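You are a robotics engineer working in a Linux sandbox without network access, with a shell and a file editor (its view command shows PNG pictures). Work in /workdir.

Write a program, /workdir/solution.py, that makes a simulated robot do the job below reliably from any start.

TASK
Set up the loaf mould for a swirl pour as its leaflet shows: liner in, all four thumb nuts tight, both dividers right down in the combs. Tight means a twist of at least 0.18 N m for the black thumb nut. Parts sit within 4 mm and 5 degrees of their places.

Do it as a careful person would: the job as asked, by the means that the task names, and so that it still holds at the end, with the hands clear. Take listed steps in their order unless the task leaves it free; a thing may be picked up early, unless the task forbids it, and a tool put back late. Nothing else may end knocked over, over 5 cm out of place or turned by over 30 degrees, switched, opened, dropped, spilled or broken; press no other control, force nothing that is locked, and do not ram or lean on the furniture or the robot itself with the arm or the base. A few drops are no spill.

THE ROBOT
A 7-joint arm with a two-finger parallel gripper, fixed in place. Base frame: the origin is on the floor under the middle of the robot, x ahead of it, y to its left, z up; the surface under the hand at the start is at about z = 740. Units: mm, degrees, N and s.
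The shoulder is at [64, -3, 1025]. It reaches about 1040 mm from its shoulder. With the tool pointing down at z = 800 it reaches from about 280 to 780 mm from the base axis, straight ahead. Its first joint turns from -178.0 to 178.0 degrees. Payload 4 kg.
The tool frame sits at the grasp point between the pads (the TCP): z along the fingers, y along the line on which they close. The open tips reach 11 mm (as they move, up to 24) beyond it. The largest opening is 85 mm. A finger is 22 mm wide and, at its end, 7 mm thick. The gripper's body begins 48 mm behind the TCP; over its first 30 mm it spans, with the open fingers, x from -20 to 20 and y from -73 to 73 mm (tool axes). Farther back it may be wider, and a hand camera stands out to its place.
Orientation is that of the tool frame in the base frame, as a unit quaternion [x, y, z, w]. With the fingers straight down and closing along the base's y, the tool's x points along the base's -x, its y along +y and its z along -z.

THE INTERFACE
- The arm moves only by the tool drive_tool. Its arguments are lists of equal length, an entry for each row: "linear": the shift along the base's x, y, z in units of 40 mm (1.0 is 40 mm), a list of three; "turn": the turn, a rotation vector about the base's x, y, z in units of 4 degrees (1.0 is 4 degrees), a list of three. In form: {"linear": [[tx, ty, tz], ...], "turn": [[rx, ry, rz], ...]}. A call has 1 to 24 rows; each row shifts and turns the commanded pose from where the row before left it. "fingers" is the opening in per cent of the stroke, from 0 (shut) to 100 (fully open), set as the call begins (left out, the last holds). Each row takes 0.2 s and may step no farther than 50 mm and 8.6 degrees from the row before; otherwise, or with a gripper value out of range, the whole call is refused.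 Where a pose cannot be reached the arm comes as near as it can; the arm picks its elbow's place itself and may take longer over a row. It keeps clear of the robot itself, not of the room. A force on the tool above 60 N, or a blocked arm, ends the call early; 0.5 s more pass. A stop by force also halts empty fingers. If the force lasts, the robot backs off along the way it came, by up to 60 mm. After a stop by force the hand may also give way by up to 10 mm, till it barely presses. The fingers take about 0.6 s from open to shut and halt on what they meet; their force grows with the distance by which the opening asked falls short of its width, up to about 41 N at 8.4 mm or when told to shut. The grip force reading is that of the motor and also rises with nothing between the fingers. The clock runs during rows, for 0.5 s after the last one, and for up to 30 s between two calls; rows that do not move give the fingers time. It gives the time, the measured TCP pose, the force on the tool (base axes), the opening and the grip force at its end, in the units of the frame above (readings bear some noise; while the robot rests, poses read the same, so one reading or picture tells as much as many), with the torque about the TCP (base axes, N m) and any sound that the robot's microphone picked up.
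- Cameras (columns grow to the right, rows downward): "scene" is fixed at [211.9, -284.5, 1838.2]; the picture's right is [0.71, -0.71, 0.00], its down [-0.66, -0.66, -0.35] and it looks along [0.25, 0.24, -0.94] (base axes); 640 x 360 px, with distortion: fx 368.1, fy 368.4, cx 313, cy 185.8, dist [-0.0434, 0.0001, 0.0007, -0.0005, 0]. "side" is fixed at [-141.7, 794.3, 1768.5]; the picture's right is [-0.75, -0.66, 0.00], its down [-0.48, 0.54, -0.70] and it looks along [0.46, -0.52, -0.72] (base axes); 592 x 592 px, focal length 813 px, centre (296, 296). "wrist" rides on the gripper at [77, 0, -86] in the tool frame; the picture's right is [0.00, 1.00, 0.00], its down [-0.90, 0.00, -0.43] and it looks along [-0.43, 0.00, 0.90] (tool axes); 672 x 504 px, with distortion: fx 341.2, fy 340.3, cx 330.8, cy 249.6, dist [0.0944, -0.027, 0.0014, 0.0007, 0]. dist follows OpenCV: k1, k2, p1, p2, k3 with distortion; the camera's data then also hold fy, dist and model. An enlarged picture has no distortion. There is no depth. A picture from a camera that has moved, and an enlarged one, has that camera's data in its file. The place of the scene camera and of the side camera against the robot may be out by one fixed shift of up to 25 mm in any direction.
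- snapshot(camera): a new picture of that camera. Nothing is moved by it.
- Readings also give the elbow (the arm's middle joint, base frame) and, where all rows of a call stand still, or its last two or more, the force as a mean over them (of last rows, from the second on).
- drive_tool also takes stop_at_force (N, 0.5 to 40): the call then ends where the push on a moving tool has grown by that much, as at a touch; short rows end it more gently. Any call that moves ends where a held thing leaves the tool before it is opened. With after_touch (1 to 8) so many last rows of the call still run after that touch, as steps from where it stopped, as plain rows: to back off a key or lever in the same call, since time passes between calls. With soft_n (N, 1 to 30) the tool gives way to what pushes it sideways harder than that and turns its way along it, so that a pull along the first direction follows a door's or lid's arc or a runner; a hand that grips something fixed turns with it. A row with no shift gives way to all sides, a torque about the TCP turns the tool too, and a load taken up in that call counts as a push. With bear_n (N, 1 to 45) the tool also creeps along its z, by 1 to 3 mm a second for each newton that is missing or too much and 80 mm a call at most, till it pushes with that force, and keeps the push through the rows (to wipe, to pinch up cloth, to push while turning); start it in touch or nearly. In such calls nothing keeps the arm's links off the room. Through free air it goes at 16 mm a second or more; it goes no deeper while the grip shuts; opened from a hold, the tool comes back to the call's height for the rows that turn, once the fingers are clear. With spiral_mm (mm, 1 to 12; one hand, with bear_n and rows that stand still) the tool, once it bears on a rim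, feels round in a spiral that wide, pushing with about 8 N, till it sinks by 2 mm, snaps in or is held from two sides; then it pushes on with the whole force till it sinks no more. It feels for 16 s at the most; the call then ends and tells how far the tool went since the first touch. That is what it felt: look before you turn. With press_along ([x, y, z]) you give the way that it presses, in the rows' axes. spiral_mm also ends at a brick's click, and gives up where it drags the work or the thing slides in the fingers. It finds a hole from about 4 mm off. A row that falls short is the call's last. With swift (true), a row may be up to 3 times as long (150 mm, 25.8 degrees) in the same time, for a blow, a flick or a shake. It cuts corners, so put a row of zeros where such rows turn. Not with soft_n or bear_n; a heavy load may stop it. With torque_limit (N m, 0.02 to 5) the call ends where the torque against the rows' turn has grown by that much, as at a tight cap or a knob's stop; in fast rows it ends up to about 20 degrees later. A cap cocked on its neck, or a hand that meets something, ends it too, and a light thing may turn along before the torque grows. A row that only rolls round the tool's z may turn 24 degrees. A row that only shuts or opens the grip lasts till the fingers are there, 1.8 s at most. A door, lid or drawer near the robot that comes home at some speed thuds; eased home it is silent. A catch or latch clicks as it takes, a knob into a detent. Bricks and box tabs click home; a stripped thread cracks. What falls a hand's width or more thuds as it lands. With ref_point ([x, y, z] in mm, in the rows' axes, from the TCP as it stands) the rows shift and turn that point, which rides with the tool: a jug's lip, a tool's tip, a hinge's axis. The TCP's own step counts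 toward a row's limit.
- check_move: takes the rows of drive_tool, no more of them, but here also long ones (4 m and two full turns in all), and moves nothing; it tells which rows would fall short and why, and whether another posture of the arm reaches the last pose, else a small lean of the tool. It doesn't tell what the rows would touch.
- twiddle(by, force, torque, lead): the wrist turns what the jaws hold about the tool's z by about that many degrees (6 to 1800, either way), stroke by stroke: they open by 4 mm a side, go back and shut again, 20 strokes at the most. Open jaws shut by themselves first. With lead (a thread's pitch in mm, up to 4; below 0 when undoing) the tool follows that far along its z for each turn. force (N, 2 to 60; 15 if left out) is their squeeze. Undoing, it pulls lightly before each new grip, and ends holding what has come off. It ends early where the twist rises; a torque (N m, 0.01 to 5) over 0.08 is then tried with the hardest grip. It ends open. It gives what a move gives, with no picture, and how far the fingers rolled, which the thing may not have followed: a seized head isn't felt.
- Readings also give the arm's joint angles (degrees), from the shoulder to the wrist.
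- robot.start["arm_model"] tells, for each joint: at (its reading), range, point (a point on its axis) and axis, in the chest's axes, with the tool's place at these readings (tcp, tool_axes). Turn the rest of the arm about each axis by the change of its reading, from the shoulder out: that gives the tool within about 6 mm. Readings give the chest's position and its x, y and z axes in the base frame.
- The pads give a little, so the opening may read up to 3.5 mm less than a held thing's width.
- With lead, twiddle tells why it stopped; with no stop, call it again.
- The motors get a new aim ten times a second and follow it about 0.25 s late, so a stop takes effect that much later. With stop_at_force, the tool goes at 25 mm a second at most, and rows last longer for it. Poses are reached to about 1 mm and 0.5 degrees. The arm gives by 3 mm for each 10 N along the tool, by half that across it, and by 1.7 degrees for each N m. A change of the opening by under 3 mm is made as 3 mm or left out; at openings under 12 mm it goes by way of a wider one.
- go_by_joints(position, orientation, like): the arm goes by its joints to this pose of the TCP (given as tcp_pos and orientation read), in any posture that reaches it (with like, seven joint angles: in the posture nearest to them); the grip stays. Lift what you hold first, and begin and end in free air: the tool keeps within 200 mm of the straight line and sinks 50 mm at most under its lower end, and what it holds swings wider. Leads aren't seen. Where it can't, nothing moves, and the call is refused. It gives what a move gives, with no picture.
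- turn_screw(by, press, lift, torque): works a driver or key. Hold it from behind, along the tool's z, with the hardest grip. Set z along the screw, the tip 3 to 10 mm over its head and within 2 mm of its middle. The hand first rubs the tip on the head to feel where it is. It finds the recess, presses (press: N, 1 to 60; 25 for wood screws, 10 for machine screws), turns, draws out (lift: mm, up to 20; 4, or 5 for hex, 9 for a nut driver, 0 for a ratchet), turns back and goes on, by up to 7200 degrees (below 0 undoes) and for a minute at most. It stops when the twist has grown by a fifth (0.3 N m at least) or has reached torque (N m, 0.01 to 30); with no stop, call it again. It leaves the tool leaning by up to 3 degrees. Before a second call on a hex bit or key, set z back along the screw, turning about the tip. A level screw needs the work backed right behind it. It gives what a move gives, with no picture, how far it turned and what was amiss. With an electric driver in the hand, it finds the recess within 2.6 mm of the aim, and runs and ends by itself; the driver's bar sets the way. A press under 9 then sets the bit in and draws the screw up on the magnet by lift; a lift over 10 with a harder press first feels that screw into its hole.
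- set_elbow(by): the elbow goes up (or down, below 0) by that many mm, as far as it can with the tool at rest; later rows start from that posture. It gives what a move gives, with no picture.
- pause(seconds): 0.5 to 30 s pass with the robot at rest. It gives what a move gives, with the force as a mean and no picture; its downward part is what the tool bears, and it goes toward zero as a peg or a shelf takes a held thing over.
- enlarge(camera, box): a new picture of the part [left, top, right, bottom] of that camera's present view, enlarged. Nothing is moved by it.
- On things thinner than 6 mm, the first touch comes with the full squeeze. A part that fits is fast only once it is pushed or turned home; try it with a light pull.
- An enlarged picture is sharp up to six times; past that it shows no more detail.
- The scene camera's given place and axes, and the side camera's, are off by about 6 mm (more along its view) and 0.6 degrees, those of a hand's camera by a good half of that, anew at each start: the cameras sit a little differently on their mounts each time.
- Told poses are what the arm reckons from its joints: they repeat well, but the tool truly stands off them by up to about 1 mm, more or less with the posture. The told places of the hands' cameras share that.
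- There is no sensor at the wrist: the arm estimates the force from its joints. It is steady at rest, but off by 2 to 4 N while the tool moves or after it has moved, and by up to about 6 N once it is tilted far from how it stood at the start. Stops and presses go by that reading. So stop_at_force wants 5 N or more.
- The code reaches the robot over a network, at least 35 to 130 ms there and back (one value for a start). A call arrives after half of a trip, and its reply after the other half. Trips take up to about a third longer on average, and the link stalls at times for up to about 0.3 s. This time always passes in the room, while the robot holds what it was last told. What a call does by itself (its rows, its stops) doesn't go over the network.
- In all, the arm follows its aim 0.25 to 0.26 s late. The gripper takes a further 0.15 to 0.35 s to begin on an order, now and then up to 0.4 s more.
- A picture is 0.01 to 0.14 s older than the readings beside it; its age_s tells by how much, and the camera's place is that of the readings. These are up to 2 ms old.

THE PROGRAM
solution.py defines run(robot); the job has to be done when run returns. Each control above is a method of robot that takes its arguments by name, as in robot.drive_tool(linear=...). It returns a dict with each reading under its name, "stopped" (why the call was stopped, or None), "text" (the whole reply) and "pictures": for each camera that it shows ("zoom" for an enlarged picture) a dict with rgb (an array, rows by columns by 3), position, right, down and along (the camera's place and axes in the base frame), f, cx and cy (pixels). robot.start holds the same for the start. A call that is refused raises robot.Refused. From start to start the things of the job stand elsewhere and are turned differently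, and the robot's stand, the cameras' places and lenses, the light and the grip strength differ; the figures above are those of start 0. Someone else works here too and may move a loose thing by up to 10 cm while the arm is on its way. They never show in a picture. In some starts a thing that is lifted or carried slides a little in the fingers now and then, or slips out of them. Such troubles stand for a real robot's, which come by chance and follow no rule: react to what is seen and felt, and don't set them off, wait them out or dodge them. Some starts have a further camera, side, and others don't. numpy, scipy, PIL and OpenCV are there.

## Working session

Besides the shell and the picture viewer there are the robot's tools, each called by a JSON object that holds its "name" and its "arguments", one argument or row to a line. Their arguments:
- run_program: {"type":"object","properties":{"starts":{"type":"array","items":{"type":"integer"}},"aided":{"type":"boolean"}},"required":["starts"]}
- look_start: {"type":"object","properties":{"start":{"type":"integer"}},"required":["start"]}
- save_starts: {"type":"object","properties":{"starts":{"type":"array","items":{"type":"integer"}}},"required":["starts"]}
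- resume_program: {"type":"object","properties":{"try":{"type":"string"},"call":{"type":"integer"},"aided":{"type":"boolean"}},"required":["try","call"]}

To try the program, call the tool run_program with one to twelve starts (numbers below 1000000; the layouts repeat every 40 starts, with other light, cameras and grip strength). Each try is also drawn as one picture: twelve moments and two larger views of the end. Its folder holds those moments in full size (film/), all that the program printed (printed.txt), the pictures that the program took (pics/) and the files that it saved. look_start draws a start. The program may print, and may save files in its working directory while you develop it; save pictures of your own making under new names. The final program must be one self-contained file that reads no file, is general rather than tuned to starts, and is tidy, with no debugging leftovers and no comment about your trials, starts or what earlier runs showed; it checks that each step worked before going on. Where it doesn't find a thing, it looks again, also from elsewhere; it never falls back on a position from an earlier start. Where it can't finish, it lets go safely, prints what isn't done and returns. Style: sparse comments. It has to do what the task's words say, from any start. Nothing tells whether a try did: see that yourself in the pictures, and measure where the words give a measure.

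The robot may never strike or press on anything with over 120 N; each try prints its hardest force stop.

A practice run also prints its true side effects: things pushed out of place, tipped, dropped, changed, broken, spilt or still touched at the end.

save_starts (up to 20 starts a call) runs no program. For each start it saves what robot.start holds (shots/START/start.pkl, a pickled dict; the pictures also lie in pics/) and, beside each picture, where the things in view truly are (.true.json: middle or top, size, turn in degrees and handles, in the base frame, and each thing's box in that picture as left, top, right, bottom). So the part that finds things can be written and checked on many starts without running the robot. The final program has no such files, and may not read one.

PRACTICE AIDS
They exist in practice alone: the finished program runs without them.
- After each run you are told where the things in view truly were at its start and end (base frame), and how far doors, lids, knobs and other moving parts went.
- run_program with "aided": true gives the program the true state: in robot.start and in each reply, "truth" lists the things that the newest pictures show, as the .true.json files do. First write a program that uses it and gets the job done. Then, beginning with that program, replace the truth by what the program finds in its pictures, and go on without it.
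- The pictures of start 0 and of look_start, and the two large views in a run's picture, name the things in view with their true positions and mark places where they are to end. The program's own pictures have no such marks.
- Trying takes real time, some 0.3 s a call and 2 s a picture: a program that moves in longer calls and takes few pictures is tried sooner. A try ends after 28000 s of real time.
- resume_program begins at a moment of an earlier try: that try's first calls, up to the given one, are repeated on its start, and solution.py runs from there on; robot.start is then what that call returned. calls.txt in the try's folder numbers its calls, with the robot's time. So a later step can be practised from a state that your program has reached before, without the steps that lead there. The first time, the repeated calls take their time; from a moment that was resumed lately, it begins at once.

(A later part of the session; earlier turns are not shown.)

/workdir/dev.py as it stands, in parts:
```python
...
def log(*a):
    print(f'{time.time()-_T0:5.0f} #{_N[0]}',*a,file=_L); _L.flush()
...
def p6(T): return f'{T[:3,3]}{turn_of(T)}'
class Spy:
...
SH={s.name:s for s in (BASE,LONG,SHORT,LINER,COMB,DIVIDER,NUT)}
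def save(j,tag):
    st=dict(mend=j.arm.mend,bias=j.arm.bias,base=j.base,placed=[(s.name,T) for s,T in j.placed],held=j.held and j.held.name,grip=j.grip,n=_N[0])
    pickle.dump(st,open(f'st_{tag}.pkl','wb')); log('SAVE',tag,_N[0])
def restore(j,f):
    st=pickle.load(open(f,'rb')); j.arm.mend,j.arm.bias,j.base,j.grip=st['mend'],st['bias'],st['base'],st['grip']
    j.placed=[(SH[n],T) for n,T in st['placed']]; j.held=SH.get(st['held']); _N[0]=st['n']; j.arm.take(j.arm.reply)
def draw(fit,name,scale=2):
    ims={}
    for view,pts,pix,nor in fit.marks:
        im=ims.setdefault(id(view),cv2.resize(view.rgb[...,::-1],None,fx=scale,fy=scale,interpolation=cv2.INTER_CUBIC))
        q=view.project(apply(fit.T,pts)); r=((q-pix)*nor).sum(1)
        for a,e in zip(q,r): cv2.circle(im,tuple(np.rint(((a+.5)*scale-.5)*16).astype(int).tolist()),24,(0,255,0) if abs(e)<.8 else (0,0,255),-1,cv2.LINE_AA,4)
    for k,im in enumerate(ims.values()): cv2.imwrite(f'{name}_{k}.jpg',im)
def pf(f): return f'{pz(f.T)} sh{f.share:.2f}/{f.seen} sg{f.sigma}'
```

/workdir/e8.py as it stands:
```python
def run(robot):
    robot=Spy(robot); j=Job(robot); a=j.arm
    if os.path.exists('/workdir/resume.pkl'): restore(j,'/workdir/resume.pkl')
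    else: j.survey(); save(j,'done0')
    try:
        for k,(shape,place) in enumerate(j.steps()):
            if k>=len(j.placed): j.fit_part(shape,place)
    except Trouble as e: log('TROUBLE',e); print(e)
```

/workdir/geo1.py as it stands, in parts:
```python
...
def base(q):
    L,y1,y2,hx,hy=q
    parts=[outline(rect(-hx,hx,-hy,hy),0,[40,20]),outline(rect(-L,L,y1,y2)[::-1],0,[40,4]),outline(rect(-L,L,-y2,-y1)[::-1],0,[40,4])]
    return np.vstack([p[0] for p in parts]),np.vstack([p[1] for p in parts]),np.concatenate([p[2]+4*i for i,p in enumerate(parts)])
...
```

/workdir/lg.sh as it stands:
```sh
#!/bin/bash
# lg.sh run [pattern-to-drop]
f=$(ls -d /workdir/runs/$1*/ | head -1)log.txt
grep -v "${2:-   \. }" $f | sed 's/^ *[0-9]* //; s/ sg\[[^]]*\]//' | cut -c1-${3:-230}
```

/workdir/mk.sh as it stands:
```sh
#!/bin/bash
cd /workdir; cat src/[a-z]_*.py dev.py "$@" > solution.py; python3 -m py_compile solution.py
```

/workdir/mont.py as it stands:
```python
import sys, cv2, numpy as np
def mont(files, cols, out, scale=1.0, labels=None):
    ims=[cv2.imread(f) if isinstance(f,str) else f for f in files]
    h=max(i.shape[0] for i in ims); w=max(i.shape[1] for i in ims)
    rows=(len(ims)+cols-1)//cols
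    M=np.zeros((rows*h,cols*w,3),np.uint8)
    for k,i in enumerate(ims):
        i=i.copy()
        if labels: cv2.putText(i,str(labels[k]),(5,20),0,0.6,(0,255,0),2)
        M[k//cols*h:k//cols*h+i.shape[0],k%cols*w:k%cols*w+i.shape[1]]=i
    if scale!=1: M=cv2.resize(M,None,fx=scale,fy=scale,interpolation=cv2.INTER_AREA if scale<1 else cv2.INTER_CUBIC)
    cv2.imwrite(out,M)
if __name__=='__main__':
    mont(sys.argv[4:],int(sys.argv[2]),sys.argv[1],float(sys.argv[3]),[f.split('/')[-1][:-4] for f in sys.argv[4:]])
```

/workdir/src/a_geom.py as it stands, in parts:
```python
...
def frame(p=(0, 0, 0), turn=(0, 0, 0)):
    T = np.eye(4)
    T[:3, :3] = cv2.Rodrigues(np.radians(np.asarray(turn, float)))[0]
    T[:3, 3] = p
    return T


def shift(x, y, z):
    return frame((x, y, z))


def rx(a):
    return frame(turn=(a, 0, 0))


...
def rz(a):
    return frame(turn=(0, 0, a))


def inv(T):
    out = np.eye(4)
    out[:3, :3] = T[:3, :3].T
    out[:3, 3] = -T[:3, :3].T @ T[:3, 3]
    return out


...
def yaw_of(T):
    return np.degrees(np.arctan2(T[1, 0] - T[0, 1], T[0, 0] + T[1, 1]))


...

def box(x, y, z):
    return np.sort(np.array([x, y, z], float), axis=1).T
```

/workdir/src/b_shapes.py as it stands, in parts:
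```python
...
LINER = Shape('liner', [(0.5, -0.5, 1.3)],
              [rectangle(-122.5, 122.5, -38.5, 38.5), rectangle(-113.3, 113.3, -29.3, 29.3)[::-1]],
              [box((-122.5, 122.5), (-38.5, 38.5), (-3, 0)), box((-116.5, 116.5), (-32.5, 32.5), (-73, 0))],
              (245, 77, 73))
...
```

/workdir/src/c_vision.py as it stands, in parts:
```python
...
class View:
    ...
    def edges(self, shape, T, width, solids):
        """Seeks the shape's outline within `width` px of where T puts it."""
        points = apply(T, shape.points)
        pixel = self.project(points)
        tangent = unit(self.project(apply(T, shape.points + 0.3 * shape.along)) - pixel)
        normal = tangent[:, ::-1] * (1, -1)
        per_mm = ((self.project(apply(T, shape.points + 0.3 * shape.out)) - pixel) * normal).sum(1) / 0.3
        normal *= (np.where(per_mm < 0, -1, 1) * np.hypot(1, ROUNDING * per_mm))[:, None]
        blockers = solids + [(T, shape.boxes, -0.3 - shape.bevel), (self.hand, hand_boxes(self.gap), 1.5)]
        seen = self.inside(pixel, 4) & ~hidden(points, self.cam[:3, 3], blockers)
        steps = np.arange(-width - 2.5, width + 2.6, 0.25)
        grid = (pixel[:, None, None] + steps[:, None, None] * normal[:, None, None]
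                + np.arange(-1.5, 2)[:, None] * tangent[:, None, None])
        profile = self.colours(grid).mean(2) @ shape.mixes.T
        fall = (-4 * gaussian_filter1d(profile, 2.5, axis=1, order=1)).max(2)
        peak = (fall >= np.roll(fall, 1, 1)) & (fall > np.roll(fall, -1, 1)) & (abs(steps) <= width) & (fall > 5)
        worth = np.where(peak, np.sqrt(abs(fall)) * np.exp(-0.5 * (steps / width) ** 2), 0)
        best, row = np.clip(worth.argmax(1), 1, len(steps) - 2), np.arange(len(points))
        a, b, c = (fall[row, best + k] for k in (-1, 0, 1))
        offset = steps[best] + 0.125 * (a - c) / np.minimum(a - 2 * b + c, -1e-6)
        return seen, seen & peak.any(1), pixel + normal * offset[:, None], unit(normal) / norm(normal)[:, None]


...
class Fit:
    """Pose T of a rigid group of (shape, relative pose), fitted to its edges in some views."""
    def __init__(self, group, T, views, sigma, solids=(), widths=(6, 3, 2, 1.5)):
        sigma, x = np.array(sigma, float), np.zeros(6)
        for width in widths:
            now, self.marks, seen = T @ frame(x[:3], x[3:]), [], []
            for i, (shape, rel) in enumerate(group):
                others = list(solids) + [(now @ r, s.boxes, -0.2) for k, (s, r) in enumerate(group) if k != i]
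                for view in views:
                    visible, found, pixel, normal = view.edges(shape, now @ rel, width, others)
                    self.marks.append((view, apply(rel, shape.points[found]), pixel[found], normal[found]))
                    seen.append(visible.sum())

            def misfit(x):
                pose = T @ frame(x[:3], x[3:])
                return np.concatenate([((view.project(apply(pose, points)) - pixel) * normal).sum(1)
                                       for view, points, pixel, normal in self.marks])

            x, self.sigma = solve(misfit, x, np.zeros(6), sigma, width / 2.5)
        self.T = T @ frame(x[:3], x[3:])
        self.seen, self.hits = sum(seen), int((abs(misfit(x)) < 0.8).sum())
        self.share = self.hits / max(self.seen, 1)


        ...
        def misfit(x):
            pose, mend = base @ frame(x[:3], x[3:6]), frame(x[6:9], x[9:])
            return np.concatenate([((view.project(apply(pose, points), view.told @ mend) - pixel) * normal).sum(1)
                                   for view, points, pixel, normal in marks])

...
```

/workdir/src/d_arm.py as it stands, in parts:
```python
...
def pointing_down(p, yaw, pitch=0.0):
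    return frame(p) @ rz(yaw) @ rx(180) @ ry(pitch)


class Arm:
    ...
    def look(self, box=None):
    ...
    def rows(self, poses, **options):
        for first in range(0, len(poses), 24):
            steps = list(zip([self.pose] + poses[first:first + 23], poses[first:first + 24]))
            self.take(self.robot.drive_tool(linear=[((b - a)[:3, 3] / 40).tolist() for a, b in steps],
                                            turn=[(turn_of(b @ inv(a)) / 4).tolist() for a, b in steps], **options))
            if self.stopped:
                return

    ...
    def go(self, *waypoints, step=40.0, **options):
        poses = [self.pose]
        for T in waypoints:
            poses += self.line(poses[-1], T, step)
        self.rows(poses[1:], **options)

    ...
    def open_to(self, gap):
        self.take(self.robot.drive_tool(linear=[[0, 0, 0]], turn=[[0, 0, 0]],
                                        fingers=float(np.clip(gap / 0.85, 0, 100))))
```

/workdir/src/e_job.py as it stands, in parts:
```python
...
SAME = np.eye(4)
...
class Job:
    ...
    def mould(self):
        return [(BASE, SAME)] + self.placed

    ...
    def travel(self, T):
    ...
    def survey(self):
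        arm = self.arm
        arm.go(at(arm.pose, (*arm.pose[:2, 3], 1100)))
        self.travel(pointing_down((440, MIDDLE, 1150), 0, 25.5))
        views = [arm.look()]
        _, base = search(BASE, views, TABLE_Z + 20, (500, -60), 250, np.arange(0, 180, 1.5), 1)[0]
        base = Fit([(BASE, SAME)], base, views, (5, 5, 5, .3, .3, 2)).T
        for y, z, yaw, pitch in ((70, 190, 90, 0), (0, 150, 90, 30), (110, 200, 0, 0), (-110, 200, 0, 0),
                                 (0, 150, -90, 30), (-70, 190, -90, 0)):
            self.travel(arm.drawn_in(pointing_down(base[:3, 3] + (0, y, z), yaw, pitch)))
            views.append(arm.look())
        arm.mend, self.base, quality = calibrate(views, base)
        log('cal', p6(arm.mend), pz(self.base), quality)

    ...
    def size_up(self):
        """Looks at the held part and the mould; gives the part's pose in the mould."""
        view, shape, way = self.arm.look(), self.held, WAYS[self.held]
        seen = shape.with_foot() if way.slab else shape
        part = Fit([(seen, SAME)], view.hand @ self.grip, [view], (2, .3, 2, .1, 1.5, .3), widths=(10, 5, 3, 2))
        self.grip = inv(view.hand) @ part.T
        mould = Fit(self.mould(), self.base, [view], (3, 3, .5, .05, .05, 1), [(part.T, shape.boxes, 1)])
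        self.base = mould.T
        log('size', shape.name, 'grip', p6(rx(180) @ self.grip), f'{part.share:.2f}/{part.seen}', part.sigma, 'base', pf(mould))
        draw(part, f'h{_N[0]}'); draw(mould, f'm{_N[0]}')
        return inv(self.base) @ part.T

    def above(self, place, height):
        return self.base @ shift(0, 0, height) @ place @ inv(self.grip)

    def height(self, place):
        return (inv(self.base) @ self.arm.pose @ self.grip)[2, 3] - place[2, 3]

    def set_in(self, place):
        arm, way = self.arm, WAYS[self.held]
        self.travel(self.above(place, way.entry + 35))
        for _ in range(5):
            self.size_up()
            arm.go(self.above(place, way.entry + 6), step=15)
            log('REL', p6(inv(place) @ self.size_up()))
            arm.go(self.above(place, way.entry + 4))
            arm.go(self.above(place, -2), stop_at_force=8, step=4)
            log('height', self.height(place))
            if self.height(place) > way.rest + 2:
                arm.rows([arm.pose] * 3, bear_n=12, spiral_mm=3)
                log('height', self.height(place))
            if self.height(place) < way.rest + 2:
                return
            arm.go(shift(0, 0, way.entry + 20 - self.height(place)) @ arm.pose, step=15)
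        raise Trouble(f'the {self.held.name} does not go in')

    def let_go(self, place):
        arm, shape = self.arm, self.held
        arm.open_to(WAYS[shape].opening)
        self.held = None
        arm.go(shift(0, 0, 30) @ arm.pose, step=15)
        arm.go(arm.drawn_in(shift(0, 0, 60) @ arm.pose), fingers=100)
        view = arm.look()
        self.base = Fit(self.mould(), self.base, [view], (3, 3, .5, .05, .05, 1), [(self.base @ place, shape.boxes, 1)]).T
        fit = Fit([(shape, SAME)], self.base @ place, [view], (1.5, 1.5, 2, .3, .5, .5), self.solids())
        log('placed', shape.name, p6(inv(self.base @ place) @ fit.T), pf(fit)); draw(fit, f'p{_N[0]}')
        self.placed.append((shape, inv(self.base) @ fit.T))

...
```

View /workdir/v/m1.png

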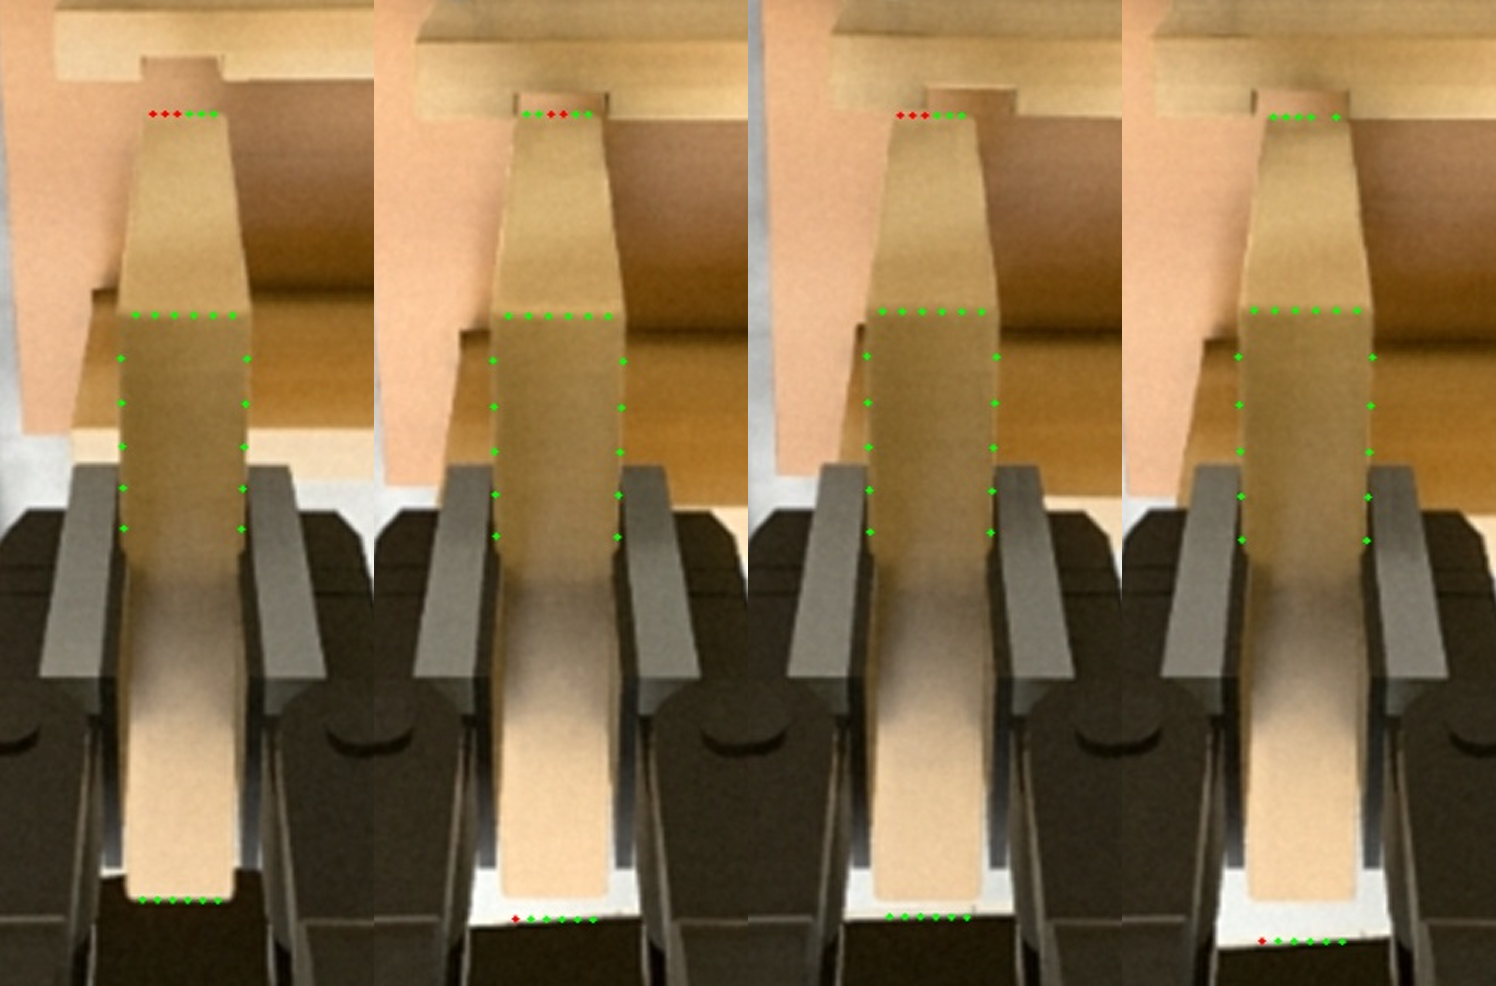

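```bash
cd /workdir && python3 - <<'E'
s=open('/workdir/src/c_vision.py').read()
s=s.replace("np.sqrt(abs(fall)) * np.exp","np.sqrt(np.clip(fall, 0, 40)) * np.exp")
s=s.replace('''            now, self.marks, seen = T @ frame(x[:3], x[3:]), [], []
''','''            now, self.marks, seen, met = T @ frame(x[:3], x[3:]), [], [], []
''').replace('''                    seen.append(visible.sum())
''','''                    seen += list(shape.edge[visible] + 100 * i)
                    met += list(shape.edge[found] + 100 * i)
''').replace('''        self.seen, self.hits = sum(seen), int((abs(misfit(x)) < 0.8).sum())
        self.share = self.hits / max(self.seen, 1)
''','''        hit = np.array(met, int)[abs(misfit(x)) < 0.8]
        self.seen, self.share = len(seen), len(hit) / max(len(seen), 1)
        self.by_edge = np.mean([np.mean(hit == e) * len(hit) / seen.count(e) for e in set(seen)]) if len(hit) else 0.0
''')
open('/workdir/src/c_vision.py','w').write(s)
s=open('/workdir/src/a_geom.py').read()
s=s.replace('''def box(''','''def level(T, z):
    return shift(*T[:2, 3], z) @ rz(yaw_of(T))


def box(''')
open('/workdir/src/a_geom.py','w').write(s)
s=open('/workdir/src/e_job.py').read()
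s=s.replace("(2, .3, 2, .1, 1.5, .3), widths=(10, 5, 3, 2))","(1, .3, .5, .1, .7, .3), widths=(2.5, 2, 1.5))")
s=s.replace("Fit(self.mould(), self.base, [view], (3, 3, .5, .05, .05, 1)","Fit(self.mould(), level(self.base, self.top), [view], (3, 3, .3, .05, .05, 1)")
s=s.replace("        log('cal'","        self.top = self.base[2, 3]\n        log('cal'")
s=s.replace("{part.share:.2f}/{part.seen}', part.sigma,","{part.share:.2f}/{part.by_edge:.2f}/{part.seen}',")
s=s.replace("self.placed.append((shape, inv(self.base) @ fit.T))","self.placed.append((shape, level(inv(self.base) @ fit.T, place[2, 3])))")
s=s.replace("(1.5, 1.5, 2, .3, .5, .5)","(1.5, 1.5, .5, .2, .2, .5)")
s=s.replace('''            if self.height(place) > way.rest + 2:
                arm.rows([arm.pose] * 3, bear_n=12, spiral_mm=3)
                log('height', self.height(place))
''','''            if self.height(place) > way.entry - 3:
                arm.rows([arm.pose] * 3, bear_n=12, spiral_mm=3)
                log('height spiral', self.height(place))
            if way.rest + 2 < self.height(place) < way.entry - 3:
                arm.rows([arm.pose] * 20, bear_n=18)
                log('height push', self.height(place))
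''')
open('/workdir/src/e_job.py','w').write(s)
s=open('/workdir/dev.py').read()
s=s.replace("j.placed=[(SH[n],T)","j.top=st.get('top',760.); j.placed=[(SH[n],T)").replace("base=j.base,","base=j.base,top=j.top,").replace("sh{f.share:.2f}/","sh{f.share:.2f}/{f.by_edge:.2f}/")
open('/workdir/dev.py','w').write(s)
E
rm resume.pkl; ./mk.sh e8.py
```

```text
(no output)
```

{"name": "run_program", "arguments": {
  "starts": [0],
  "aided": true
}}

```text
start 0: the program ran to its end; ended at 291 s after 196 calls; force stops 0; side effects: none; picture: runs/015_start0/film.png
truly, at the start (base frame, mm): grooved mould base middle [476.0, -32.0, 798.0], turned -95.0 degrees; purple mould liner middle [452.0, -275.0, 787.0], turned -90.0 degrees; long mould wall middle [419.0, 380.0, 789.0], turned 1.0 degrees; short mould wall middle [356.0, 186.0, 785.0], turned -89.0 degrees; red comb clamp middle [369.0, -373.0, 758.0], turned -90.0 degrees; swirl divider middle [420.0, 284.0, 801.0], turned 1.0 degrees; long mould wall middle [419.0, 330.0, 789.0], turned 1.0 degrees; short mould wall middle [486.0, 188.0, 785.0], turned -89.0 degrees; red comb clamp middle [535.0, -373.0, 758.0], turned -90.0 degrees; swirl divider middle [420.0, 239.0, 801.0], turned 1.0 degrees; black thumb nut middle [364.0, -438.0, 758.0], turned -76.0 degrees; black thumb nut middle [417.0, -447.0, 758.0], turned 0.0 degrees; black thumb nut middle [499.0, -483.0, 752.0], turned 162.0 degrees; black thumb nut middle [558.0, -487.0, 750.0], turned -63.0 degrees; slotted parts board middle [420.0, 282.0, 753.0], turned -89.0 degrees
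truly, at the end (base frame, mm): grooved mould base middle [475.0, -33.0, 798.0], turned -96.0 degrees; purple mould liner middle [452.0, -276.0, 787.0], turned -90.0 degrees; long mould wall middle [435.0, -30.0, 790.0], turned -96.0 degrees; short mould wall middle [463.0, -156.0, 794.0], turned -96.0 degrees; red comb clamp middle [369.0, -373.0, 758.0], turned -90.0 degrees; swirl divider middle [420.0, 284.0, 801.0], turned 1.0 degrees; long mould wall middle [514.0, -38.0, 790.0], turned 84.0 degrees; short mould wall middle [487.0, 89.0, 794.0], turned -96.0 degrees; red comb clamp middle [535.0, -373.0, 758.0], turned -90.0 degrees; swirl divider middle [420.0, 239.0, 801.0], turned 1.0 degrees; black thumb nut middle [364.0, -438.0, 758.0], turned -76.0 degrees; black thumb nut middle [417.0, -447.0, 758.0], turned 0.0 degrees; black thumb nut middle [499.0, -484.0, 752.0], turned 163.0 degrees; black thumb nut middle [559.0, -487.0, 750.0], turned -65.0 degrees; fittings board middle [452.0, -350.0, 745.0], turned -90.0 degrees; carton leaflet middle [791.0, -250.0, 873.0], turned -90.0 degrees
could not take the liner
```

```bash
cd /workdir; ./lg.sh 015 '   \. \|cand.*sh0.[0-6]\|SAVE held'
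```

```text
#24 cal [-0.55  0.17 -3.49][ 0.2  -0.29 -0.19] [476.12 -32.15 759.85 y84.56 t0.06] 0.9973333333333333
#24 SAVE done0 24
#30   cand long wall 0.71 [419.10 329.39 828.03 y0.63 t0.23] sh0.98/0.97/170
#30   cand long wall 0.46 [418.50 379.13 828.48 y0.63 t0.17] sh0.95/0.89/116
#34 hover long wall [419.39 329.46 828.14 y0.69 t0.29] sh0.96/0.86/74
#41 size long wall grip [-45.06   0.33  -4.3 ][0.   0.55 0.1 ] 0.93/0.88/40 base [476.22 -32.29 760.09 y84.57 t0.01] sh1.00/1.00/85
#44 size long wall grip [-45.03   0.26  -4.28][0.   0.39 0.12] 1.00/1.00/39 base [476.45 -32.50 759.97 y84.58 t0.01] sh1.00/1.00/76
#44 REL [ 0.36 -0.05 14.14][ 0.01 -0.15  0.33]
#46 height 7.203509437092734
#47 height spiral -1.2110616076063252
#52 placed long wall [-0.65  0.3   0.33][-0.   -0.04  0.02] [513.82 -38.48 829.40 y84.56 t0.04] sh0.94/0.88/78
#52 SAVE done1 52
#58   cand long wall 0.44 [418.64 379.20 828.53 y0.61 t0.17] sh0.98/0.96/117
#62 hover long wall [418.73 379.39 828.60 y0.71 t0.24] sh0.97/0.90/74
#69 size long wall grip [-44.96  -0.02  -4.1 ][-0.    0.04 -0.02] 0.82/0.73/39 base [475.07 -33.73 760.26 y84.53 t0.02] sh0.80/0.90/85
#72 size long wall grip [-44.99   0.01  -3.92][-0.   -0.02  0.03] 0.85/0.75/39 base [474.91 -33.50 759.83 y84.51 t0.01] sh0.78/0.78/78
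#72 REL [ 0.36  0.14 15.03][ 0.25 -0.01 -0.17]
#74 height 0.7204172629888177
#79 placed long wall [0.35 0.24 0.22][-0.   -0.   -0.04] [435.63 -30.34 829.11 y-95.51 t0.01] sh0.96/0.89/83
#79 SAVE done2 79
#85   cand short wall 0.80 [355.49 185.54 820.15 y0.63 t0.02] sh1.00/1.00/42
#85   cand short wall 0.78 [485.81 186.96 820.01 y0.58 t0.05] sh0.93/0.89/84
#89 hover short wall [355.51 185.88 820.04 y0.65 t0.06] sh0.95/0.97/42
#96 size short wall grip [-0.64  0.03 -4.43][ 0.   -0.28 -0.  ] 0.96/0.96/28 base [474.45 -33.94 760.30 y84.47 t0.03] sh0.73/0.85/211
#99 size short wall grip [-0.62  0.11 -4.43][ 0.   -0.36  0.02] 0.86/0.85/28 base [474.85 -33.90 760.14 y84.44 t0.04] sh0.66/0.74/181
#99 REL [ 0.02 -0.13 74.73][-0.11  0.15 -0.03]
#101 height 0.224216418159358
#106 placed short wall [-0.35  0.5  -0.04][-0.   -0.05 -0.02] [462.29 -156.76 829.30 y-5.81 t0.10] sh0.93/0.88/42
#106 SAVE done3 106
#112   cand short wall 0.79 [485.52 187.23 820.20 y0.83 t0.07] sh0.94/0.91/84
#116 hover short wall [485.35 187.53 820.04 y0.44 t0.16] sh0.88/0.92/42
#123 size short wall grip [-0.16 -0.   -3.99][-0.   -0.29 -0.03] 0.93/0.93/28 base [474.56 -34.21 760.17 y84.50 t0.03] sh0.68/0.80/211
#126 size short wall grip [-0.2  -0.13 -4.11][-0.   -0.38 -0.11] 0.82/0.82/28 base [474.51 -33.95 760.24 y84.45 t0.04] sh0.67/0.70/185
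#126 REL [-0.7   0.53 75.19][ 0.09 -0.24 -0.  ]
#128 height 0.09094338163821192
#133 placed short wall [-0.22 -0.17  0.04][-0.   -0.03 -0.01] [486.55 88.39 829.25 y-5.78 t0.07] sh0.86/0.75/42
#133 SAVE done4 133
#139   cand liner 0.68 [452.10 -275.94 824.48 y0.03 t0.04] sh0.93/0.93/250
#143 hover liner [452.26 -275.28 824.08 y0.04 t0.11] sh0.88/0.81/130
#155   cand liner 0.69 [452.40 -275.91 824.50 y-0.01 t0.03] sh0.96/0.95/248
#159 hover liner [452.04 -275.63 824.13 y0.03 t0.06] sh0.88/0.82/124
#171   cand liner 0.69 [452.13 -276.69 824.61 y-0.08 t0.12] sh0.93/0.93/249
#175 hover liner [452.05 -276.15 824.11 y0.06 t0.10] sh0.87/0.81/130
#187   cand liner 0.69 [452.03 -276.19 824.35 y0.10 t0.11] sh0.94/0.93/248
#191 hover liner [452.17 -275.87 824.07 y0.10 t0.06] sh0.89/0.83/124
#196 TROUBLE could not take the liner
```

```bash
cd /workdir; grep -A6 "#143 hover" runs/015_start0/log.txt | cut -c7-220; ls runs/015_start0/film; cd runs/015_start0; python3 ../../mont.py ../../v/m1.png 1 0.8 f143_0.jpg
```

```text
#143 hover liner [452.26 -275.28 824.08 y0.04 t0.11] sh0.88/0.81/130 sg[0.1  0.06 0.19 0.2  0.15 0.05]
#144    . drive 2 [ -0.42   0.86 -52.61] {'fingers': 100.0} t 219.2 p 481.4 -274.7 847.9 F 0.7 0.7 -0.7 M -0.26 0.11 0.01 g 85.2 0.0 j -33 38 0 91 0 51 34
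#145    . drive 1 [  0.38  -0.24 -17.81] {'stop_at_force': 10} t 220.6 p 482.1 -275.3 830.1 F 0.3 0.4 -1.1 M -0.07 -0.02 0.02 g 85.2 0.0 j -33 40 0 92 0 48 33
#146    . drive 1 [0 0 0] {'fingers': 0.0} t 223.2 p 482.0 -275.3 831.7 F -0.6 0.8 5.7 M -0.09 0.14 -0.13 g 36.0 40.5 j -34 40 0 92 0 48 34
#147    . drive 1 [0 0 0] {'fingers': 100.0} t 225.6 p 481.8 -275.1 831.5 F -0.7 0.5 -0.1 M -0.2 -0.18 0.04 g 84.8 0.1 j -34 39 0 92 0 48 34
#148    . drive 2 [ 0.  0. 50.] {'fingers': 100.0} t 226.7 p 481.7 -275.5 880.7 F 0.0 0.8 -0.8 M -0.11 0.0 -0.18 g 84.8 0.1 j -34 35 0 89 0 55 34
#149    . drive 1 [ 0.    0.   29.26] {} t 227.5 p 481.6 -274.9 910.5 F -0.5 1.2 0.0 M -0.21 -0.16 -0.1 g 84.8 0.1 j -34 33 0 87 0 60 34
00_0s.png
01_19s.png
02_46s.png
03_65s.png
04_87s.png
05_107s.png
06_128s.png
07_153s.png
08_181s.png
09_213s.png
10_251s.png
11_291s.png
```

View /workdir/v/m1.png

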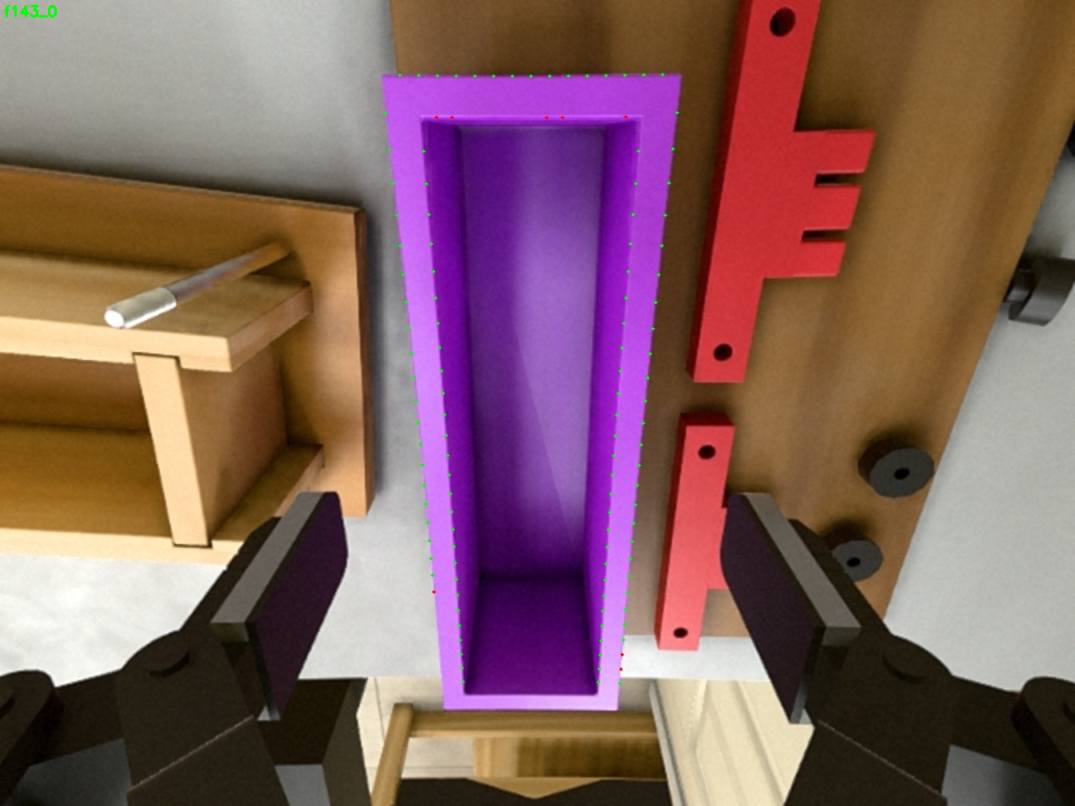

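```bash
cd /workdir; cat > e9.py <<'E'
def run(robot):
    robot=Spy(robot); j=Job(robot); a=j.arm; restore(j,'/workdir/runs/015_start0/st_done4.pkl'); _N[0]=145
    T=shift(452.26,-275.28,824.08)@rz(0.04)
    v=a.look(); j.grip=inv(v.hand)@T; j.held=LINER
    def inh(t):
        v=a.look(); f=Fit([(LINER,SAME)],v.hand@j.grip,[v],(2,1,2,1,2,1),widths=(6,3,2)); draw(f,t); j.grip=inv(v.hand)@f.T; log(t,p6(rx(180)@j.grip),pf(f))
    inh('a0')
    for g in (74,70,64):
        a.open_to(g); inh(f'a{g}')
    a.go(shift(0,0,30)@a.pose,step=10); inh('b')
    place=shift(0,0,73)
    j.travel(j.above(place,110)); inh('c')
    j.set_in(place); inh('d')
    j.let_go(place); save(j,'done5')
E
./mk.sh e9.py
```

```text
(no output)
```

{"name": "resume_program", "arguments": {
  "try": "015_start0",
  "call": 145,
  "aided": true
}}

```text
start 0: the program ran to its end; ended at 254 s after 33 calls; force stops 0; side effects: none; picture: runs/016_start0/film.png
truly, at the start (base frame, mm): grooved mould base middle [476.0, -32.0, 798.0], turned -95.0 degrees; purple mould liner middle [452.0, -275.0, 787.0], turned -90.0 degrees; long mould wall middle [419.0, 380.0, 789.0], turned 1.0 degrees; short mould wall middle [356.0, 186.0, 785.0], turned -89.0 degrees; red comb clamp middle [369.0, -373.0, 758.0], turned -90.0 degrees; swirl divider middle [420.0, 284.0, 801.0], turned 1.0 degrees; long mould wall middle [419.0, 330.0, 789.0], turned 1.0 degrees; short mould wall middle [486.0, 188.0, 785.0], turned -89.0 degrees; red comb clamp middle [535.0, -373.0, 758.0], turned -90.0 degrees; swirl divider middle [420.0, 239.0, 801.0], turned 1.0 degrees; black thumb nut middle [364.0, -438.0, 758.0], turned -76.0 degrees; black thumb nut middle [417.0, -447.0,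 758.0], turned 0.0 degrees; black thumb nut middle [499.0, -483.0, 752.0], turned 162.0 degrees; black thumb nut middle [558.0, -487.0, 750.0], turned -63.0 degrees; slotted parts board middle [420.0, 282.0, 753.0], turned -89.0 degrees
truly, at the end (base frame, mm): grooved mould base middle [475.0, -33.0, 798.0], turned -96.0 degrees; purple mould liner middle [456.0, -274.0, 787.0], turned -90.0 degrees; long mould wall middle [435.0, -30.0, 790.0], turned -96.0 degrees; short mould wall middle [463.0, -156.0, 794.0], turned -96.0 degrees; red comb clamp middle [369.0, -372.0, 758.0], turned -90.0 degrees; swirl divider middle [420.0, 284.0, 801.0], turned 1.0 degrees; long mould wall middle [514.0, -38.0, 790.0], turned 84.0 degrees; short mould wall middle [487.0, 89.0, 794.0], turned -96.0 degrees; red comb clamp middle [535.0, -372.0, 758.0], turned -90.0 degrees; swirl divider middle [420.0, 239.0, 801.0], turned 1.0 degrees; black thumb nut middle [364.0, -438.0, 758.0], turned -76.0 degrees; black thumb nut middle [417.0, -447.0, 758.0], turned 0.0 degrees; black thumb nut middle [499.0, -483.0, 752.0], turned 162.0 degrees; black thumb nut middle [558.0, -487.0, 750.0], turned -63.0 degrees; slotted parts board middle [420.0, 282.0, 753.0], turned -89.0 degrees; loaf mould leaflet middle [749.0, 263.0, 873.0], turned -84.0 degrees
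```

```bash
cd /workdir; ./lg.sh 016 'xxx'; cd runs/016_start0; python3 ../../mont.py ../../v/m1.png 2 0.5 a64_0.jpg c_0.jpg d_0.jpg p*_0.jpg
```

```text
#148 a0 [-30.27   0.45  -6.41][ 0.02 -0.15  0.06] [452.07 -275.23 824.06 y0.03 t0.08] sh0.64/0.63/78
#149    . drive 1 [0 0 0] {'fingers': 87.05882352941177} t 223.2 p 482.3 -274.9 830.3 F 1.6 0.8 -0.9 M -0.05 -0.04 -0.01 g 74.4 0.5 j -33 40 0 92 0 48 34
#151 a74 [-29.77   0.18  -8.47][-0.16  0.81 -0.01] [452.55 -275.45 821.68 y-0.02 t0.65] sh0.53/0.55/70
#152    . drive 1 [0 0 0] {'fingers': 82.3529411764706} t 225.7 p 482.2 -274.9 830.5 F 0.7 0.6 -0.1 M -0.02 -0.05 -0.01 g 70.8 0.9 j -33 40 0 92 0 48 34
#154 a70 [-28.84   0.12 -11.82][-0.07  1.8   0.01] [453.48 -275.52 818.24 y0.00 t1.65] sh0.47/0.49/70
#155    . drive 1 [0 0 0] {'fingers': 75.29411764705883} t 228.2 p 482.2 -274.9 830.3 F 0.9 0.8 -0.5 M -0.11 -0.1 -0.06 g 64.8 0.4 j -33 40 0 92 0 48 34
#157 a64 [-29.     0.68 -11.48][0.14 1.9  0.23] [453.44 -274.97 818.76 y0.23 t1.76] sh0.24/0.20/70
#158    . drive 4 [ 0.  0. 30.] {} t 231.0 p 481.7 -275.1 860.9 F 0.9 0.5 -1.3 M -0.17 0.09 -0.08 g 64.4 0.0 j -33 37 0 90 0 53 34
#160 b [-29.42   1.73 -11.96][0.54 1.58 0.26] [452.57 -273.85 848.34 y0.25 t1.63] sh0.39/0.37/67
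#161    . drive 15 [ -2.6  270.43  95.66] {} t 236.0 p 480.0 -4.3 955.9 F 0.0 2.0 -1.0 M -0.24 -0.02 0.04 g 64.4 0.0 j -20 22 -24 99 8 60 77
#163 c [-29.46   1.23 -14.32][0.62 3.41 0.21] [476.24 -33.47 940.73 y84.44 t1.77] sh0.27/0.27/67
#164    . drive 3 [-1.45 -0.99 -2.6 ] {} t 238.5 p 478.1 -5.8 952.6 F -0.8 1.3 -0.8 M -0.26 -0.12 0.02 g 64.4 0.1 j -22 22 -25 100 7 59 79
#166 size liner grip [-29.45   0.86 -14.59][0.61 3.78 0.16] 0.29/0.27/70 base [474.96 -34.06 759.85 y84.56 t0.00] sh1.00/1.00/22
#167    . drive 2 [  0.15   0.26 -28.51] {} t 240.9 p 478.1 -5.1 924.3 F -0.2 0.3 -1.1 M -0.11 -0.02 0.05 g 64.4 0.1 j -22 24 -25 103 7 54 79
#169 size liner grip [-29.63   0.86 -14.57][0.61 3.77 0.18] 0.01/0.01/70 base [474.53 -33.75 759.83 y84.53 t0.00] sh0.94/0.80/16
#169 REL [ 0.01 -0.63 75.45][-0.16 -0.13  0.28]
#170    . drive 1 [-0.44  0.06 -2.51] {} t 243.1 p 478.2 -5.3 922.0 F -0.1 0.5 -1.3 M -0.1 -0.11 0.13 g 64.4 0.1 j -21 24 -24 103 8 54 78
#171    . drive 19 [ -0.53   0.26 -74.81] {'stop_at_force': 8} t 247.5 p 477.9 -4.9 848.0 F 0.0 1.7 0.8 M -0.24 -0.15 -0.04 g 64.4 0.0 j -19 31 -22 109 12 42 76
#171 height -1.0651360897913378
#173 d [-29.44   1.45 -15.53][ 1.02  3.83 -0.05] [474.19 -33.29 831.22 y84.09 t0.64] sh0.51/0.53/67
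#174    . drive 1 [0 0 0] {'fingers': 100.0} t 250.0 p 477.9 -5.0 848.3 F 0.3 1.7 0.5 M -0.21 -0.12 0.0 g 85.2 0.1 j -19 31 -22 109 12 42 76
#175    . drive 3 [ 0.  0. 30.] {} t 251.2 p 478.6 -4.8 878.1 F 0.1 1.6 0.3 M -0.23 -0.09 -0.13 g 85.2 0.1 j -20 28 -23 106 10 47 77
#176    . drive 2 [ 0.  0. 60.] {'fingers': 100} t 252.4 p 478.1 -4.8 938.2 F -0.7 0.5 -0.6 M -0.09 -0.14 -0.13 g 85.2 0.1 j -22 23 -25 101 7 57 79
#178 placed liner [-0.69  2.99  0.86][-0.02  0.13  0.2 ] [472.02 -34.43 833.90 y84.74 t0.12] sh0.40/0.40/161
#178 SAVE done5 178
```

View /workdir/v/m1.png

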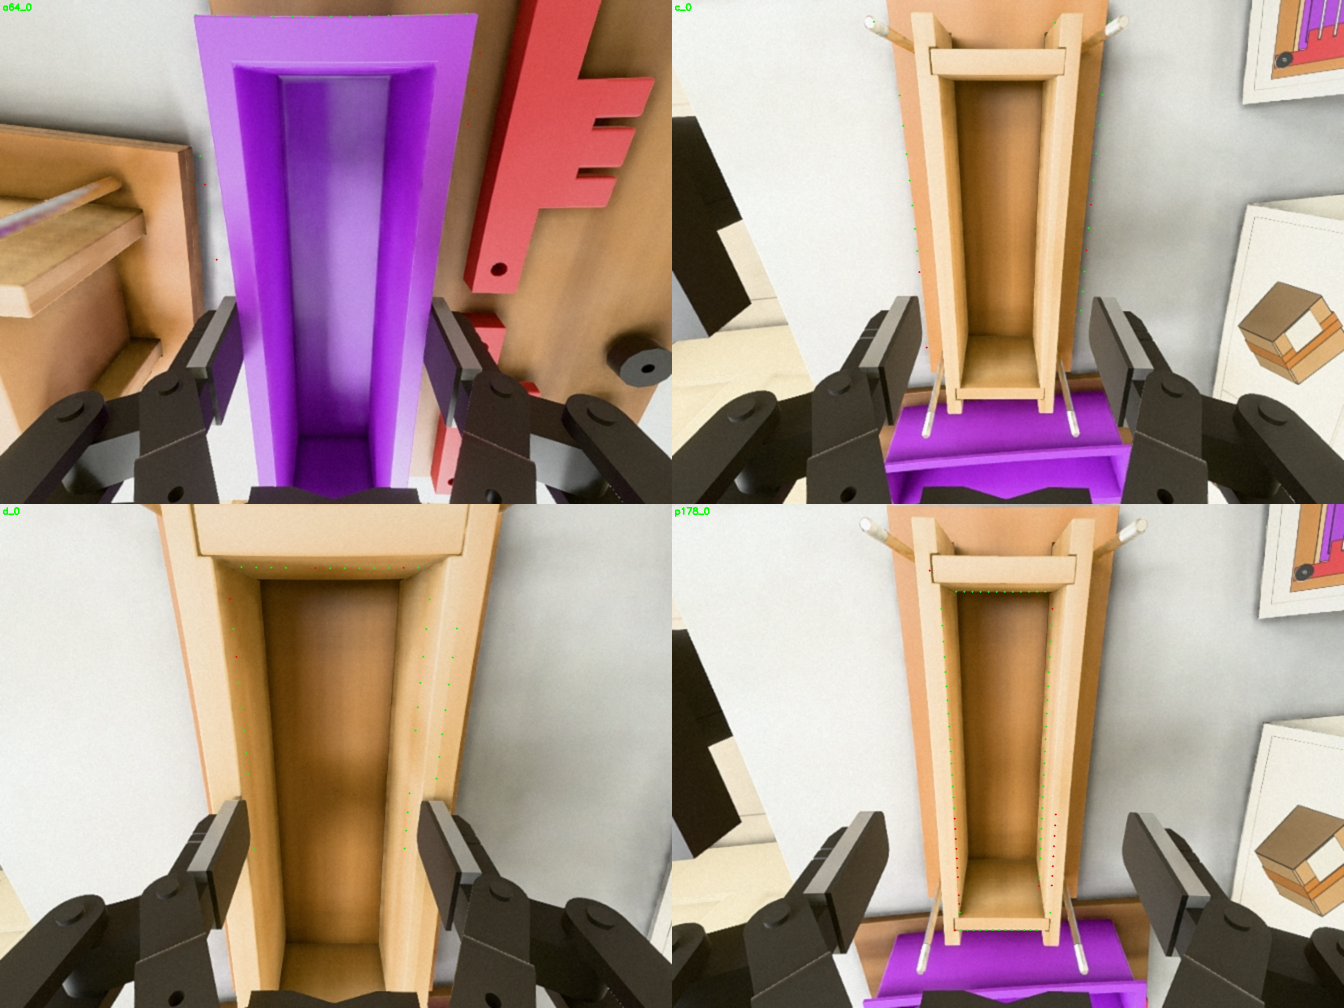

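```bash
cd /workdir; cat > e9.py <<'E'
def run(robot):
    robot=Spy(robot); j=Job(robot); a=j.arm; restore(j,'/workdir/runs/015_start0/st_done4.pkl'); _N[0]=145
    T=shift(452.26,-275.28,824.08)@rz(0.04)
    def pic(t): v=a.look(); cv2.imwrite(t+'.jpg',v.rgb[...,::-1])
    a.go(shift(0,0,3)@a.pose)
    for g in (55,45): a.open_to(g)
    pic('a'); a.open_to(0); pic('b')
    a.go(shift(0,0,30)@a.pose,step=10); pic('c')
    cv2.imwrite('d.jpg',robot.enlarge(camera='side',box=[340,110,540,310])['pictures']['zoom']['rgb'][...,::-1])
    a.go(shift(0,0,-29)@a.pose,step=10); a.open_to(85)
    a.go(shift(0,0,60)@a.pose); v=a.look(); T=Fit([(LINER,SAME)],T,[v],(3,3,.3,.2,.2,1),widths=(10,4,2)).T
    G=pointing_down((0,34,-2),0)
    a.go(shift(0,0,50)@T@G,fingers=30); a.go(T@G,stop_at_force=8); a.open_to(0); pic('e')
    a.go(shift(0,0,30)@a.pose,step=10); pic('f')
    cv2.imwrite('g.jpg',robot.enlarge(camera='side',box=[340,110,540,310])['pictures']['zoom']['rgb'][...,::-1])
    a.go(shift(0,0,30)@a.pose,step=30); pic('h')
E
./mk.sh e9.py
```

```text
(no output)
```

{"name": "resume_program", "arguments": {
  "try": "015_start0",
  "call": 145,
  "aided": true
}}

```text
start 0: the program ran to its end; ended at 249 s after 29 calls; force stops 0; side effects: lm liner is still touched; picture: runs/017_start0/film.png
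truly, at the start (base frame, mm): grooved mould base middle [476.0, -32.0, 798.0], turned -95.0 degrees; purple mould liner middle [452.0, -275.0, 787.0], turned -90.0 degrees; long mould wall middle [419.0, 380.0, 789.0], turned 1.0 degrees; short mould wall middle [356.0, 186.0, 785.0], turned -89.0 degrees; red comb clamp middle [369.0, -373.0, 758.0], turned -90.0 degrees; swirl divider middle [420.0, 284.0, 801.0], turned 1.0 degrees; long mould wall middle [419.0, 330.0, 789.0], turned 1.0 degrees; short mould wall middle [486.0, 188.0, 785.0], turned -89.0 degrees; red comb clamp middle [535.0, -373.0, 758.0], turned -90.0 degrees; swirl divider middle [420.0, 239.0, 801.0], turned 1.0 degrees; black thumb nut middle [364.0, -438.0, 758.0], turned -76.0 degrees; black thumb nut middle [417.0, -447.0, 758.0], turned 0.0 degrees; black thumb nut middle [499.0, -483.0, 752.0], turned 162.0 degrees; black thumb nut middle [558.0, -487.0, 750.0], turned -63.0 degrees; slotted parts board middle [420.0, 282.0, 753.0], turned -89.0 degrees
truly, at the end (base frame, mm): grooved mould base middle [475.0, -33.0, 798.0], turned -96.0 degrees; purple mould liner middle [452.0, -271.0, 847.0], turned -90.0 degrees; long mould wall middle [435.0, -30.0, 790.0], turned -96.0 degrees; short mould wall middle [463.0, -156.0, 794.0], turned -96.0 degrees; red comb clamp middle [369.0, -372.0, 758.0], turned -90.0 degrees; swirl divider middle [420.0, 284.0, 801.0], turned 1.0 degrees; long mould wall middle [514.0, -38.0, 790.0], turned 84.0 degrees; short mould wall middle [487.0, 89.0, 794.0], turned -96.0 degrees; red comb clamp middle [535.0, -372.0, 758.0], turned -90.0 degrees; swirl divider middle [420.0, 239.0, 801.0], turned 1.0 degrees; black thumb nut middle [364.0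, -438.0, 758.0], turned -76.0 degrees; black thumb nut middle [417.0, -447.0, 758.0], turned 0.0 degrees; black thumb nut middle [499.0, -483.0, 752.0], turned 162.0 degrees; black thumb nut middle [559.0, -487.0, 750.0], turned -65.0 degrees; fittings board middle [452.0, -350.0, 745.0], turned -90.0 degrees; carton leaflet middle [791.0, -250.0, 873.0], turned -90.0 degrees
```

```bash
cd /workdir; ./lg.sh 017 'xxx'; cd runs/017_start0; python3 ../../mont.py ../../v/m1.png 4 0.62 [a-h].jpg
```

```text
#146    . drive 1 [0. 0. 3.] {} t 221.4 p 481.9 -275.2 833.1 F 0.0 0.1 -1.4 M -0.13 -0.07 -0.09 g 85.2 0.1 j -33 39 0 92 0 49 33
#147    . drive 1 [0 0 0] {'fingers': 64.70588235294117} t 222.6 p 482.3 -275.2 833.4 F 0.7 -0.3 1.0 M -0.01 -0.02 0.08 g 56.8 3.1 j -33 39 0 92 0 49 34
#148    . drive 1 [0 0 0] {'fingers': 52.94117647058824} t 223.8 p 482.1 -275.8 835.1 F 1.1 -1.4 4.1 M 0.0 0.16 0.02 g 46.8 5.9 j -34 39 0 92 0 49 34
#151    . drive 1 [0 0 0] {'fingers': 0.0} t 226.7 p 482.0 -274.6 834.9 F 0.3 1.0 3.8 M -0.26 0.4 -0.19 g 36.8 38.8 j -33 39 0 92 0 49 34
#154    . drive 4 [ 0.  0. 30.] {} t 229.3 p 482.0 -274.8 863.3 F 1.4 0.8 -3.0 M -0.13 -0.08 -0.03 g 36.4 37.5 j -33 37 0 90 0 53 34
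#158    . drive 3 [  0.   0. -29.] {} t 232.1 p 482.0 -275.1 835.6 F -0.9 1.4 1.6 M -0.11 -0.13 0.1 g 36.4 38.4 j -33 39 0 92 0 49 34
#159    . drive 1 [0 0 0] {'fingers': 100.0} t 234.3 p 481.9 -275.0 835.6 F 0.1 1.3 -0.4 M -0.19 -0.01 0.05 g 85.2 0.1 j -33 39 0 92 0 49 34
#160    . drive 2 [ 0.  0. 60.] {} t 235.5 p 481.6 -274.8 894.4 F 0.1 0.6 -0.9 M -0.07 -0.01 -0.1 g 85.2 0.1 j -33 34 0 88 0 57 34
#163    . drive 2 [-30.61  36.48 -21.99] {'fingers': 30} t 238.2 p 451.3 -239.0 872.5 F -1.4 0.5 -0.5 M -0.12 -0.24 -0.01 g 25.2 0.1 j -32 31 0 99 0 50 32
#164    . drive 2 [ -0.31   0.68 -50.49] {'stop_at_force': 8} t 240.9 p 450.5 -238.2 821.4 F -0.1 0.3 -0.9 M -0.16 0.02 0.08 g 25.2 0.2 j -32 36 0 102 0 42 32
#165    . drive 1 [0 0 0] {'fingers': 0.0} t 242.1 p 450.5 -238.8 822.3 F -0.1 -0.5 0.5 M -0.41 0.12 -0.14 g 9.2 40.3 j -31 36 0 102 0 42 31
#168    . drive 4 [ 0.  0. 30.] {} t 245.0 p 451.0 -237.7 852.1 F 0.5 0.7 -2.6 M -0.06 -0.01 0.02 g 8.8 41.0 j -32 33 0 100 0 47 32
#172    . drive 2 [ 0.  0. 30.] {} t 247.4 p 451.3 -238.0 882.3 F -0.6 1.7 -1.2 M -0.22 -0.25 -0.2 g 8.8 41.1 j -32 30 0 98 0 52 32
```

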